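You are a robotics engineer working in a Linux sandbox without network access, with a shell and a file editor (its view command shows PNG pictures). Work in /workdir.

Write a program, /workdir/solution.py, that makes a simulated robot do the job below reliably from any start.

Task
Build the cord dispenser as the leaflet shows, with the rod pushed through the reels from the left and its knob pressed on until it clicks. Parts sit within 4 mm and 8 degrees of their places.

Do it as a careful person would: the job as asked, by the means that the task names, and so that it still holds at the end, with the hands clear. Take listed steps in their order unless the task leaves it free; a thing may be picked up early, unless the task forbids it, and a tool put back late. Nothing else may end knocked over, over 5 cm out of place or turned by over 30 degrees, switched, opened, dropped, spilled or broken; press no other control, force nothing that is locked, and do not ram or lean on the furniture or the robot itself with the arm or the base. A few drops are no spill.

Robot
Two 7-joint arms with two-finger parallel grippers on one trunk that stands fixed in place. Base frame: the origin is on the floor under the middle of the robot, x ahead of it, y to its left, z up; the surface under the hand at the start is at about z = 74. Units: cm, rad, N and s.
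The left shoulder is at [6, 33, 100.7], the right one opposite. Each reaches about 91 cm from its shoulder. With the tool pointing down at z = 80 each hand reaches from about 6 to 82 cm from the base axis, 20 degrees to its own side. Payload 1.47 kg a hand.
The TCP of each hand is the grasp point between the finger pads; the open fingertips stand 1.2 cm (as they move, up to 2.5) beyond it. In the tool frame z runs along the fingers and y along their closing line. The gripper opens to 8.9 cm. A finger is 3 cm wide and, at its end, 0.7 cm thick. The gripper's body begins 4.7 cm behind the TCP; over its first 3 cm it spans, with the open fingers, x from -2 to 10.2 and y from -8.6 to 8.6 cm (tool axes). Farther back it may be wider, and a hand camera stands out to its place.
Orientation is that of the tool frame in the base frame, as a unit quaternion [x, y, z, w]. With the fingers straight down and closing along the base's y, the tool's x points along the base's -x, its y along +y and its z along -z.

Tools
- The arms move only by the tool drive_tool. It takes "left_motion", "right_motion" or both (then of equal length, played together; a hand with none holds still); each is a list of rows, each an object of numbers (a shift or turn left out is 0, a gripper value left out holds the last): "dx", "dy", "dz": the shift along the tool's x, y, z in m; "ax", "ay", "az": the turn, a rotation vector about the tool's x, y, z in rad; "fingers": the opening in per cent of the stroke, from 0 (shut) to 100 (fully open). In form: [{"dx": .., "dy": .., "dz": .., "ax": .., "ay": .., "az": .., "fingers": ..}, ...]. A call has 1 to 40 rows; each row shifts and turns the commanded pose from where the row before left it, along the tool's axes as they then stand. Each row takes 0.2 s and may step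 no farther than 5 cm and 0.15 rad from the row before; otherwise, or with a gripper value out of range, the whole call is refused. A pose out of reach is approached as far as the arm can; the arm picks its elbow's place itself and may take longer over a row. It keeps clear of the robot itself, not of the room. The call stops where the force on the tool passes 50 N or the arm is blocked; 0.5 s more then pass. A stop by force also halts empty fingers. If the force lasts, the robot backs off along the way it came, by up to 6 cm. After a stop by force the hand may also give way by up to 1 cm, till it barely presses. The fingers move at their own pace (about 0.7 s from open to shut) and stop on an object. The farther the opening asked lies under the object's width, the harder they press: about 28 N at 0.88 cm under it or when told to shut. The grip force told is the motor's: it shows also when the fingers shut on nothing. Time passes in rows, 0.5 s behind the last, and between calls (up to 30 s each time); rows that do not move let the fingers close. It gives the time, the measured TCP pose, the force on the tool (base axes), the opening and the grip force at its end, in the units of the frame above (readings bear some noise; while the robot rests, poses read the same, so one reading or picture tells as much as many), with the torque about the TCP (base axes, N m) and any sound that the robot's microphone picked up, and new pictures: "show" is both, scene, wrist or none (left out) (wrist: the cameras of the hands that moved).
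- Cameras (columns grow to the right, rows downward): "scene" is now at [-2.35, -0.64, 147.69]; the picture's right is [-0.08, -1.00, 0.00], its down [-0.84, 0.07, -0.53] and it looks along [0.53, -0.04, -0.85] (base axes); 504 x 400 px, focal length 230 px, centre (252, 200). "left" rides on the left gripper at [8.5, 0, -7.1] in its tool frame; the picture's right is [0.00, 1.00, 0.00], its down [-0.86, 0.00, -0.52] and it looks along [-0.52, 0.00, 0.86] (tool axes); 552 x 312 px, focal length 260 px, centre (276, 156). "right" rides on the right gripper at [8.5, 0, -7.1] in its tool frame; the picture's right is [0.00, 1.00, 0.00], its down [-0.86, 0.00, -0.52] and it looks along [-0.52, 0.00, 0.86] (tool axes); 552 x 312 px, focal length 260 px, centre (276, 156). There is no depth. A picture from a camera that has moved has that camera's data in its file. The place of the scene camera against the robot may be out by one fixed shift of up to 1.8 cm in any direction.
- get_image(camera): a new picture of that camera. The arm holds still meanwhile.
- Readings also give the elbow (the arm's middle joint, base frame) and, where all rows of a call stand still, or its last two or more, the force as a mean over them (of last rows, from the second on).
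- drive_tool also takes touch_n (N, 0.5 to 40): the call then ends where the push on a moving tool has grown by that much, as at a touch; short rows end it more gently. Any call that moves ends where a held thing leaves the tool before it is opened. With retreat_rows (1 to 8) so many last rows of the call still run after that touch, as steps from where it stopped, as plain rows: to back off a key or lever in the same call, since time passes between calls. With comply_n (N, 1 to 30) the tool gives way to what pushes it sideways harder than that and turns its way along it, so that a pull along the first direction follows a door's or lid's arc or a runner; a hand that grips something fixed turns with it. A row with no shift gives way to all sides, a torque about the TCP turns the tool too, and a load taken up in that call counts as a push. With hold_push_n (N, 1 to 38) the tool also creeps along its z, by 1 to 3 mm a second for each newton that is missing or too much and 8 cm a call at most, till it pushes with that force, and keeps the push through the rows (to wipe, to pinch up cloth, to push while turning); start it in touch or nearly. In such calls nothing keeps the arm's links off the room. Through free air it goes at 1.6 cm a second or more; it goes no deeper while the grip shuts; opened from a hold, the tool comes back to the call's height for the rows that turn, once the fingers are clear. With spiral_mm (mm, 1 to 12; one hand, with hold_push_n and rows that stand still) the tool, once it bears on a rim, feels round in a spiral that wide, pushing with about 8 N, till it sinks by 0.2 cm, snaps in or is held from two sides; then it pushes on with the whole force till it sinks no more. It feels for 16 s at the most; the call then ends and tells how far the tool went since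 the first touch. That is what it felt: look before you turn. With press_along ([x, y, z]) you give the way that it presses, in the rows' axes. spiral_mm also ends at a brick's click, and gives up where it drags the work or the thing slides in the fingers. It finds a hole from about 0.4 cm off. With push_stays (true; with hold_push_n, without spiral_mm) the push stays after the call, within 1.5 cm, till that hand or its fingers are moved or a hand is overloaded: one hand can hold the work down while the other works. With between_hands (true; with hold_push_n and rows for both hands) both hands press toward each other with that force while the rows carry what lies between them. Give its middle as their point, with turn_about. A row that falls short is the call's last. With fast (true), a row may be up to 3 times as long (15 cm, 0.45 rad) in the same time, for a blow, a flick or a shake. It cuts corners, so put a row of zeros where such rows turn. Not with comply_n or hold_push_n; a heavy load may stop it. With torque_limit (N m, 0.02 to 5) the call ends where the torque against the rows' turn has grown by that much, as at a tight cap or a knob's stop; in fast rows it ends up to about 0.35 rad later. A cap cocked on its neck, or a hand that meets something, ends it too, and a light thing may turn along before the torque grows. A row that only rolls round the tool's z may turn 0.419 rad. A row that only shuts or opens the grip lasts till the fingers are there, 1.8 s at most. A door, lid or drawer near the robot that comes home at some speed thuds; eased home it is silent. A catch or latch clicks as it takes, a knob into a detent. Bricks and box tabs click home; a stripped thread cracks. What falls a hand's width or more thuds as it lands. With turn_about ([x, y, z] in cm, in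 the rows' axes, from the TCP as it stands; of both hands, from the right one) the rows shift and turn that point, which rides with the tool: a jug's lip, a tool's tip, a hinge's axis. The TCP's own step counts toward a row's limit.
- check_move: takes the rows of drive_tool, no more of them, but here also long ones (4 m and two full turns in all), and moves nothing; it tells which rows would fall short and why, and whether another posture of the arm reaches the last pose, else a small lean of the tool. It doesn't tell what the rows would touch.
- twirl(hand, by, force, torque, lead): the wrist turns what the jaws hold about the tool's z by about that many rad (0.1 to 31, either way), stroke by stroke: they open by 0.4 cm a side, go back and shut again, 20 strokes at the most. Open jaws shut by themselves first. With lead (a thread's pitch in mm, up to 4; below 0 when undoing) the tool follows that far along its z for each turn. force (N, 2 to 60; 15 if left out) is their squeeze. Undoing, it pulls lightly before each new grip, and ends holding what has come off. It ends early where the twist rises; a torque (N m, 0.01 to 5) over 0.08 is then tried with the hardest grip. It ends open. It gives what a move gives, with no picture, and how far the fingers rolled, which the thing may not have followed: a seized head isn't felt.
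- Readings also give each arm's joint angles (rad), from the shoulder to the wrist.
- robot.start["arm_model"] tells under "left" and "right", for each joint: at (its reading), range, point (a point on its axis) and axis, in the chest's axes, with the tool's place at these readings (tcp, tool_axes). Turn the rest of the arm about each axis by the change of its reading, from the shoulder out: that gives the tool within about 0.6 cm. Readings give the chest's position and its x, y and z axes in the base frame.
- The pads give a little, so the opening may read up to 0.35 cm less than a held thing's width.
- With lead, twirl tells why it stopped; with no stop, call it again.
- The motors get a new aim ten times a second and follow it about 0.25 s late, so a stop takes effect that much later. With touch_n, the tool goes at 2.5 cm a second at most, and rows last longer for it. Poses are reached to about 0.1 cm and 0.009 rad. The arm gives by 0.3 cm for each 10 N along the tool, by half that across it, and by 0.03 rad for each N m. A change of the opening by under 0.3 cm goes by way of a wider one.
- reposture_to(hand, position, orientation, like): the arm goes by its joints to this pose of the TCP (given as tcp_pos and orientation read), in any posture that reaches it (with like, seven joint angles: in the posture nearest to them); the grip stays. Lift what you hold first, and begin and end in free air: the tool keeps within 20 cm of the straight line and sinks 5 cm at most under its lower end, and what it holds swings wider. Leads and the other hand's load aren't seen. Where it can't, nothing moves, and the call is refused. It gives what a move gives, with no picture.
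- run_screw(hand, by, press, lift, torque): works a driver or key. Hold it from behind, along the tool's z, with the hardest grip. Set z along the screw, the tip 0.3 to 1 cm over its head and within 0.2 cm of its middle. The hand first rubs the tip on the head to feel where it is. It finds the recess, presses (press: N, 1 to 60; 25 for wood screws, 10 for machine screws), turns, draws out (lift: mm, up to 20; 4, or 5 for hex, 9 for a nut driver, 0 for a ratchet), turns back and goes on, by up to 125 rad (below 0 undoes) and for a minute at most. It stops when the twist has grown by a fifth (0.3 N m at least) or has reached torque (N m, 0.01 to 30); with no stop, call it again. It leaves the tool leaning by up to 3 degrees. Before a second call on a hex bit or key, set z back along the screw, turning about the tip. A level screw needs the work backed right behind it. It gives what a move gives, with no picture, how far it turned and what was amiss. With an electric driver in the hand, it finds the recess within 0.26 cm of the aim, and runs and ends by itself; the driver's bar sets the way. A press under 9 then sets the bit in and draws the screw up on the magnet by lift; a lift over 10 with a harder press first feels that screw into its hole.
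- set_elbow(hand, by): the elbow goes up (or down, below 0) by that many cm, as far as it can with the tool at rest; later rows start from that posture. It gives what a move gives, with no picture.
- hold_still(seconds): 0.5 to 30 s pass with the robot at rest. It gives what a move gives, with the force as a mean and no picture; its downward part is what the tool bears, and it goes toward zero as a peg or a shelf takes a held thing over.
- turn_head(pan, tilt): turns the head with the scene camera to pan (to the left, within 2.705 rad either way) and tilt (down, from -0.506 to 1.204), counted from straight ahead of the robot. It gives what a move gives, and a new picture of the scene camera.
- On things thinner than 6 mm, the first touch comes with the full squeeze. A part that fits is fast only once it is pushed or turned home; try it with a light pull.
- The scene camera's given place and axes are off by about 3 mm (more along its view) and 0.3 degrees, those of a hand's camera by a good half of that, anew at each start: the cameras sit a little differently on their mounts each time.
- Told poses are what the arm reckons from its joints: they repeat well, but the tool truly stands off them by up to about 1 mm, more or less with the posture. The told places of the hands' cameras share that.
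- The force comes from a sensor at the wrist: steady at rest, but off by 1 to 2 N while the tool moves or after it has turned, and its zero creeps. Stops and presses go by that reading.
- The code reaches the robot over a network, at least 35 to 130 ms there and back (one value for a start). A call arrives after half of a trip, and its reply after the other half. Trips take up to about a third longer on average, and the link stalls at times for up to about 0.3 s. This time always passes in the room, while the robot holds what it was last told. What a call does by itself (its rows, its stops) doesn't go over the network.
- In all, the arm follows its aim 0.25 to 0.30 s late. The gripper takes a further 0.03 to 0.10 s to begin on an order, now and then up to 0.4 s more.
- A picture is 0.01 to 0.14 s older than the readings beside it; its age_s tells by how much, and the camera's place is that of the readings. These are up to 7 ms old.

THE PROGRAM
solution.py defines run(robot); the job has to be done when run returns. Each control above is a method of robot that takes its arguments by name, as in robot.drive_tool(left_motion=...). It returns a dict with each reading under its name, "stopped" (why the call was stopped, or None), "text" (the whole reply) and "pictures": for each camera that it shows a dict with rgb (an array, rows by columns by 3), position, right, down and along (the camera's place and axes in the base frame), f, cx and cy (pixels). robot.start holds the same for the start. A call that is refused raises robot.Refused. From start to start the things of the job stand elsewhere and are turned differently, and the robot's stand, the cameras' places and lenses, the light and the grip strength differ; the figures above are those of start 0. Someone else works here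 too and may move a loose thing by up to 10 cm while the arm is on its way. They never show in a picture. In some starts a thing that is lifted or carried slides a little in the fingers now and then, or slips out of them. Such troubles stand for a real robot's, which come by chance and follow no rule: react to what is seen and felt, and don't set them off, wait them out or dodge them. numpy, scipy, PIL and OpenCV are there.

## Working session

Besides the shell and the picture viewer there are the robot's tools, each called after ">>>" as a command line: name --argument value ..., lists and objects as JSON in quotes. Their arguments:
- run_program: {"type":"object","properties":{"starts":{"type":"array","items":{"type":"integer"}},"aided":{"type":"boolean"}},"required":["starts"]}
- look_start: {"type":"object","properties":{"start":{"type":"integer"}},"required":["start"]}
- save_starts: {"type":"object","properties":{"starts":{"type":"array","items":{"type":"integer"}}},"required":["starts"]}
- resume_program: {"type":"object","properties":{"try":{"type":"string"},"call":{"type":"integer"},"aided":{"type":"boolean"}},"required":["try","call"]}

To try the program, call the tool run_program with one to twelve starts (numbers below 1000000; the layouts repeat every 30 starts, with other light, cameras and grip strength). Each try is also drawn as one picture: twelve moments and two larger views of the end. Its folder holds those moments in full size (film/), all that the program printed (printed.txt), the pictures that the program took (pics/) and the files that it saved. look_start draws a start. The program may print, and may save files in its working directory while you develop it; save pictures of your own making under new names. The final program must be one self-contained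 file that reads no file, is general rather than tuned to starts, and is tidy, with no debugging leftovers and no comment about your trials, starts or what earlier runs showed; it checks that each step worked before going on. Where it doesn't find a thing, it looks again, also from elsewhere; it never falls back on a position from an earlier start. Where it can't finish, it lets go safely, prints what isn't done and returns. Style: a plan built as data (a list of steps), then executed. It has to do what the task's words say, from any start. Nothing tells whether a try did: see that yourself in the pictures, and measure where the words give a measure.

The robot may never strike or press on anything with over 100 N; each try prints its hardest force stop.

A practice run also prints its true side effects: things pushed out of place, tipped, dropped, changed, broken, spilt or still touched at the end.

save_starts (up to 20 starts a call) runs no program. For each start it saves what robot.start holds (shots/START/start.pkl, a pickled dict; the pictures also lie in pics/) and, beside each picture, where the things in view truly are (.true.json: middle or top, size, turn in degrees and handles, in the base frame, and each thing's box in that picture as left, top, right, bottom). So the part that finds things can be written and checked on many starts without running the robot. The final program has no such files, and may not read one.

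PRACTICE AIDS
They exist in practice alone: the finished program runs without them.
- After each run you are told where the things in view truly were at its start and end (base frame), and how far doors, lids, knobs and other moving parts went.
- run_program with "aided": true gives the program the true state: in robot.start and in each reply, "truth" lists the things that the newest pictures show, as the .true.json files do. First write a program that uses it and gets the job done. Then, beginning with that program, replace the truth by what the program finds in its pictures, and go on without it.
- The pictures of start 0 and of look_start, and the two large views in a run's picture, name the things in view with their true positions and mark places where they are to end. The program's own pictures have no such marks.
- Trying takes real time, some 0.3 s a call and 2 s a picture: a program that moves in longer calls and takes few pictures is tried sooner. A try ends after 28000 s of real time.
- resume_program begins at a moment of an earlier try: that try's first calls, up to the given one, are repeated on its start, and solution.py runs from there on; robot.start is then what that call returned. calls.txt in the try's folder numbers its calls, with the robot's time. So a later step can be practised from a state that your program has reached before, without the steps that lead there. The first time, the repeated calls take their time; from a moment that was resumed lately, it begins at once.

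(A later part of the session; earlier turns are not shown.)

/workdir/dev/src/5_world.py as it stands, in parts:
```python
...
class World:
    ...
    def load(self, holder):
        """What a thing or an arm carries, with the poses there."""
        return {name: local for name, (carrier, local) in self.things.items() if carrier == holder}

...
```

View /tmp/m.png

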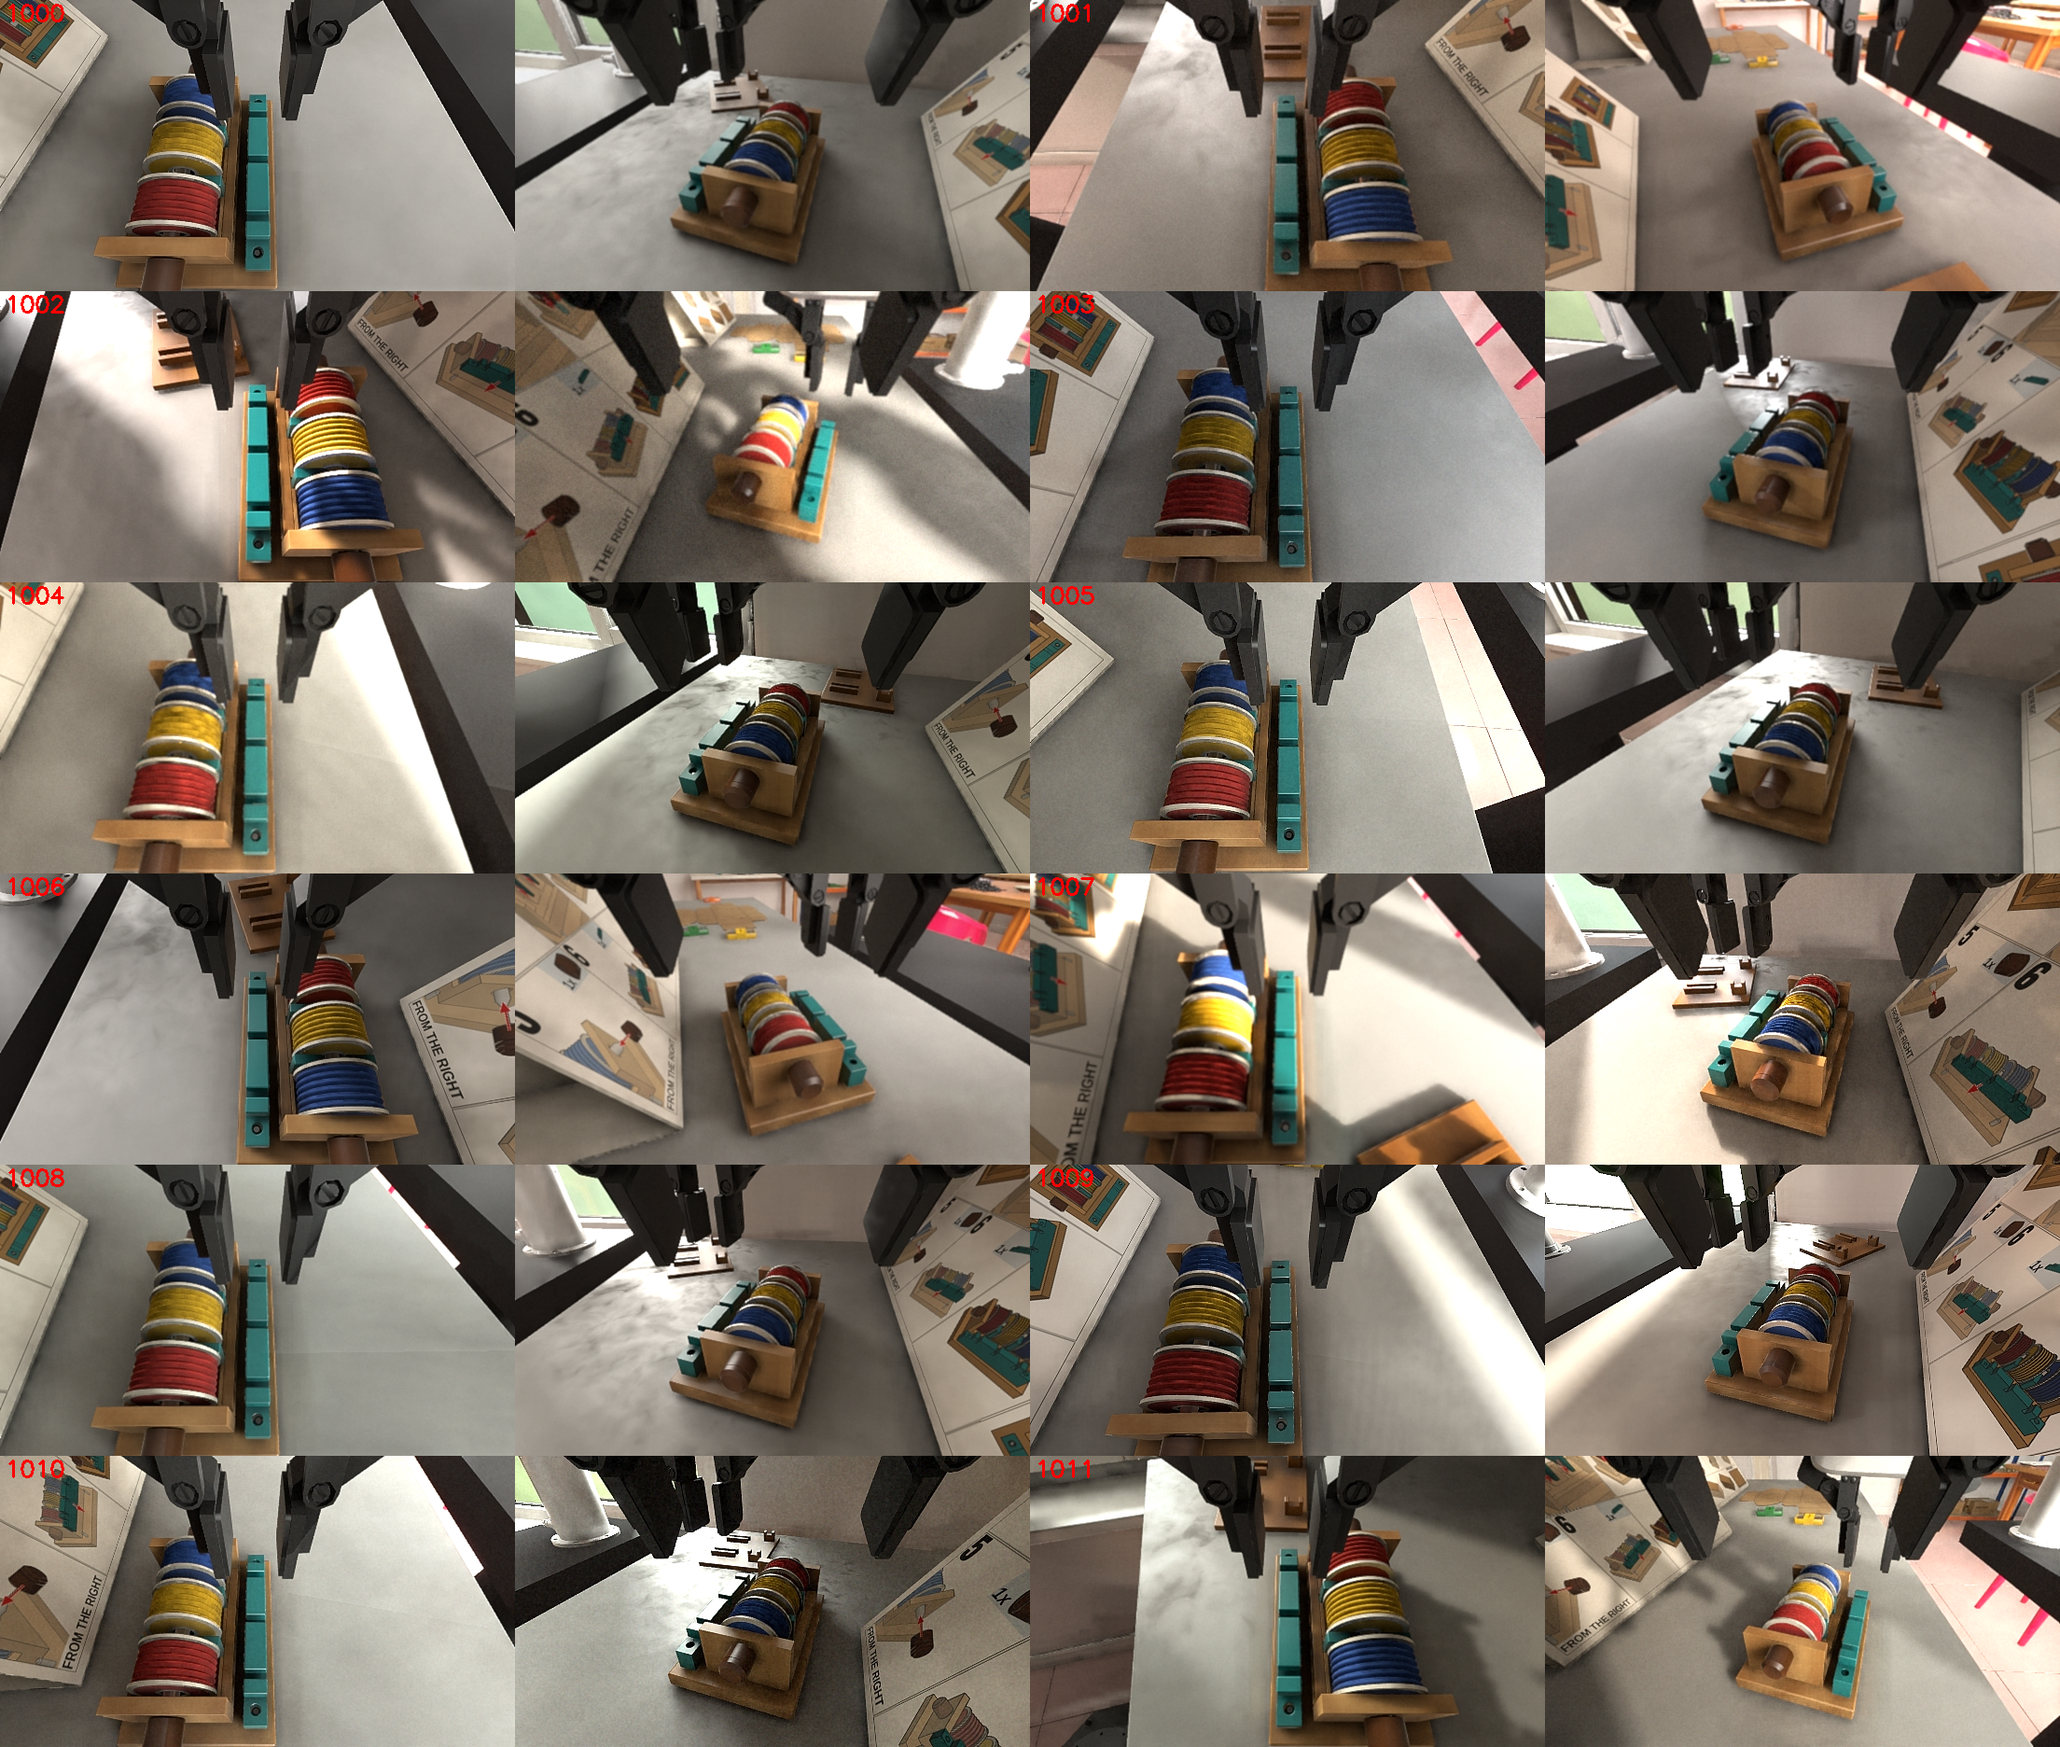

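```bash
cd /workdir; export OMP_NUM_THREADS=1 OPENBLAS_NUM_THREADS=1; grep -n "SLOT_X\|BAY_X\|REEL_Z\|AXLE_Z\|FLOOR_Z\|PIN_Y" dev/src/2_shapes.py | head -12; cat > dev/offs.py <<'E'
import pickle,glob,sys,numpy as np,collections
np.set_printoptions(precision=2,suppress=True,linewidth=200)
S=collections.defaultdict(list)
for d in sorted(glob.glob('/workdir/runs/'+sys.argv[1]+'*')):
    try: V=pickle.load(open(d+'/views.pkl','rb'))
    except Exception: continue
    T=V[-1]['truth']; b=[t for t in T if t['name']=='dispenser base']
    if not b: continue
    b=b[0]; a=np.radians(b['yaw']); R=np.array([[np.cos(a),np.sin(a),0],[-np.sin(a),np.cos(a),0],[0,0,1]]); row=[]
    for t in T:
        l=R@(np.array(t['centre'])-b['centre'])+[0,0,3.1]
        if abs(l[0])<10 and abs(l[1])<6 and t is not b:
            n=t['name']+('L' if l[0]<0 else 'R')*(t['name']=='divider'); S[n].append(np.r_[l,t['tilt']])
for n,v in S.items():
    v=np.array(v); print('%-17s n%d mean'%(n,len(v)),v.mean(0),'sd',v.std(0),'min',v.min(0),'max',v.max(0))
E
python dev/offs.py '03[456]'; python - <<'E'
import json
t=json.load(open('/workdir/shots/0/pics/000_scene.true.json')); print({k:(v if k!='things' else len(v)) for k,v in t.items()}); print({k for x in t['things'] for k in x})
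E
```

```text
116:AXLE_Y, AXLE_Z = 1.15, 4.9
117:BEVEL_Z, FLOOR_Z, WALL_X, WALL_Z, RAIL_Y, RAIL_Z = 1.4, 1.6, 7.0, 6.2, 3.7, 3.3
118:SLOT_X, BAY_X, PIN_X, PIN_Y = 2.15, 4.27, 6.4, -4.25
119:REEL_R, REEL_W, REEL_Z = 2.8, 3.0, 4.6
121:ALONG_AXLE = shift(0, AXLE_Y, AXLE_Z) @ turn(Y, PI / 2)
130:        for span in ((-6, -SLOT_X - 0.44), both(SLOT_X - 0.44), (SLOT_X + 0.44, 6)):
dividerL          n36 mean [-2.11  1.16  3.4   0.  ] sd [0.03 0.06 0.   0.  ] min [-2.18  1.06  3.4   0.  ] max [-2.02  1.3   3.4   0.  ]
dividerR          n36 mean [2.17 1.16 3.4  0.  ] sd [0.04 0.05 0.   0.  ] min [2.09 1.06 3.4  0.  ] max [2.24 1.25 3.4  0.  ]
red cord reel     n36 mean [-4.01  1.15  4.7  90.  ] sd [0.04 0.04 0.   0.  ] min [-4.12  1.03  4.7  90.  ] max [-3.92  1.21  4.7  90.  ]
yellow cord reel  n36 mean [ 0.24  1.15  4.7  90.  ] sd [0.05 0.05 0.   0.  ] min [ 0.13  1.07  4.7  90.  ] max [ 0.32  1.21  4.7  90.  ]
blue cord reel    n36 mean [ 4.42  1.14  4.7  90.  ] sd [0.07 0.05 0.   0.  ] min [ 4.25  1.03  4.7  90.  ] max [ 4.5   1.25  4.7  90.  ]
reel rod          n36 mean [-0.31  1.16  4.9  90.  ] sd [0.05 0.05 0.   0.  ] min [-0.42  1.08  4.9  90.  ] max [-0.22  1.25  4.9  90.  ]
cord comb         n36 mean [ 0.   -4.23  3.1   0.  ] sd [0.06 0.04 0.   0.  ] min [-0.13 -4.32  3.1   0.  ] max [ 0.12 -4.18  3.1   0.  ]
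rod knob          n36 mean [ 8.18  1.16  4.9  90.  ] sd [0.04 0.05 0.   0.  ] min [ 8.08  1.06  4.9  90.  ] max [ 8.28  1.29  4.9  90.  ]
{'time_s': 0.0, 'things': 13}
{'centre', 'tilt', 'name', 'box', 'size', 'foot_top_z', 'yaw'}
```

```bash
cd /workdir; cat runs/037_start1004/calls.txt | sed -n 255,297p | tr '\n' ';' | cut -c1-1500; echo; ls runs/037_start1004/pics/*.png | tail -14 | tr '\n' ' '; python - <<'E'
import glob,cv2,numpy as np,json
fs=sorted(glob.glob('/workdir/runs/037_start1004/pics/*.png'),key=lambda f:int(f.split('/')[-1].split('_')[0]))[-12:]
ims=[]
for f in fs:
    im=np.ascontiguousarray(cv2.imread(f)[::-1,::-1]); cv2.putText(im,f.split('/')[-1],(5,22),0,0.7,(0,0,255),2); ims.append(im)
    print(f.split('/')[-1],np.round(json.load(open(f[:-3]+'json'))['position'],1))
cv2.imwrite('/tmp/m.png',np.vstack([np.hstack(ims[i:i+3]) for i in range(0,12,3)]))
E
```

```text
255 457.4 s drive_tool;256 457.5 s get_image;257 457.6 s get_image;258 465.0 s drive_tool;259 466.1 s drive_tool;260 466.2 s get_image;261 467.6 s drive_tool;262 470.7 s drive_tool;263 471.8 s drive_tool;264 472.7 s drive_tool;265 477.6 s drive_tool;266 478.7 s drive_tool;267 478.8 s get_image;268 487.9 s drive_tool;269 489.3 s reposture_to;270 490.4 s drive_tool;271 495.4 s drive_tool;272 496.5 s drive_tool;273 496.6 s get_image;274 498.1 s drive_tool;275 501.4 s drive_tool;276 501.5 s get_image;277 502.8 s drive_tool;278 504.3 s drive_tool;279 510.8 s drive_tool;280 511.9 s drive_tool;281 515.3 s drive_tool;282 516.4 s drive_tool;283 516.6 s get_image;284 516.9 s get_image;285 521.1 s drive_tool;286 521.2 s get_image;287 521.4 s get_image;288 523.6 s drive_tool;289 526.4 s drive_tool;290 527.6 s drive_tool;291 529.3 s drive_tool;292 529.4 s get_image;293 529.6 s get_image;294 534.2 s drive_tool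;295 535.3 s drive_tool;296 538.6 s drive_tool;297 539.7 s drive_tool;

runs/037_start1004/pics/278_right.png runs/037_start1004/pics/279_left.png runs/037_start1004/pics/294_right.png runs/037_start1004/pics/295_left.png runs/037_start1004/pics/298_left.png runs/037_start1004/pics/306_left.png runs/037_start1004/pics/312_left.png runs/037_start1004/pics/315_left.png runs/037_start1004/pics/323_left.png runs/037_start1004/pics/324_right.png runs/037_start1004/pics/326_left.png runs/037_start1004/pics/327_right.png runs/037_start1004/pics/333_left.png runs/037_start1004/pics/334_right.png 294_right.png [42.2 -9.3 97.8]
295_left.png [41.3 23.9 95.1]
298_left.png [32.7  1.8 93.3]
306_left.png [ 32.    9.3 111.4]
312_left.png [31.8 -3.4 93.3]
315_left.png [31.7 -3.5 85.3]
323_left.png [36.1 11.8 94. ]
324_right.png [ 48.3 -15.2  92.3]
326_left.png [36.2 11.7 89. ]
327_right.png [ 48.3 -15.2  92.3]
333_left.png [36.  11.7 94.9]
334_right.png [ 48.3 -15.2  92.3]
```

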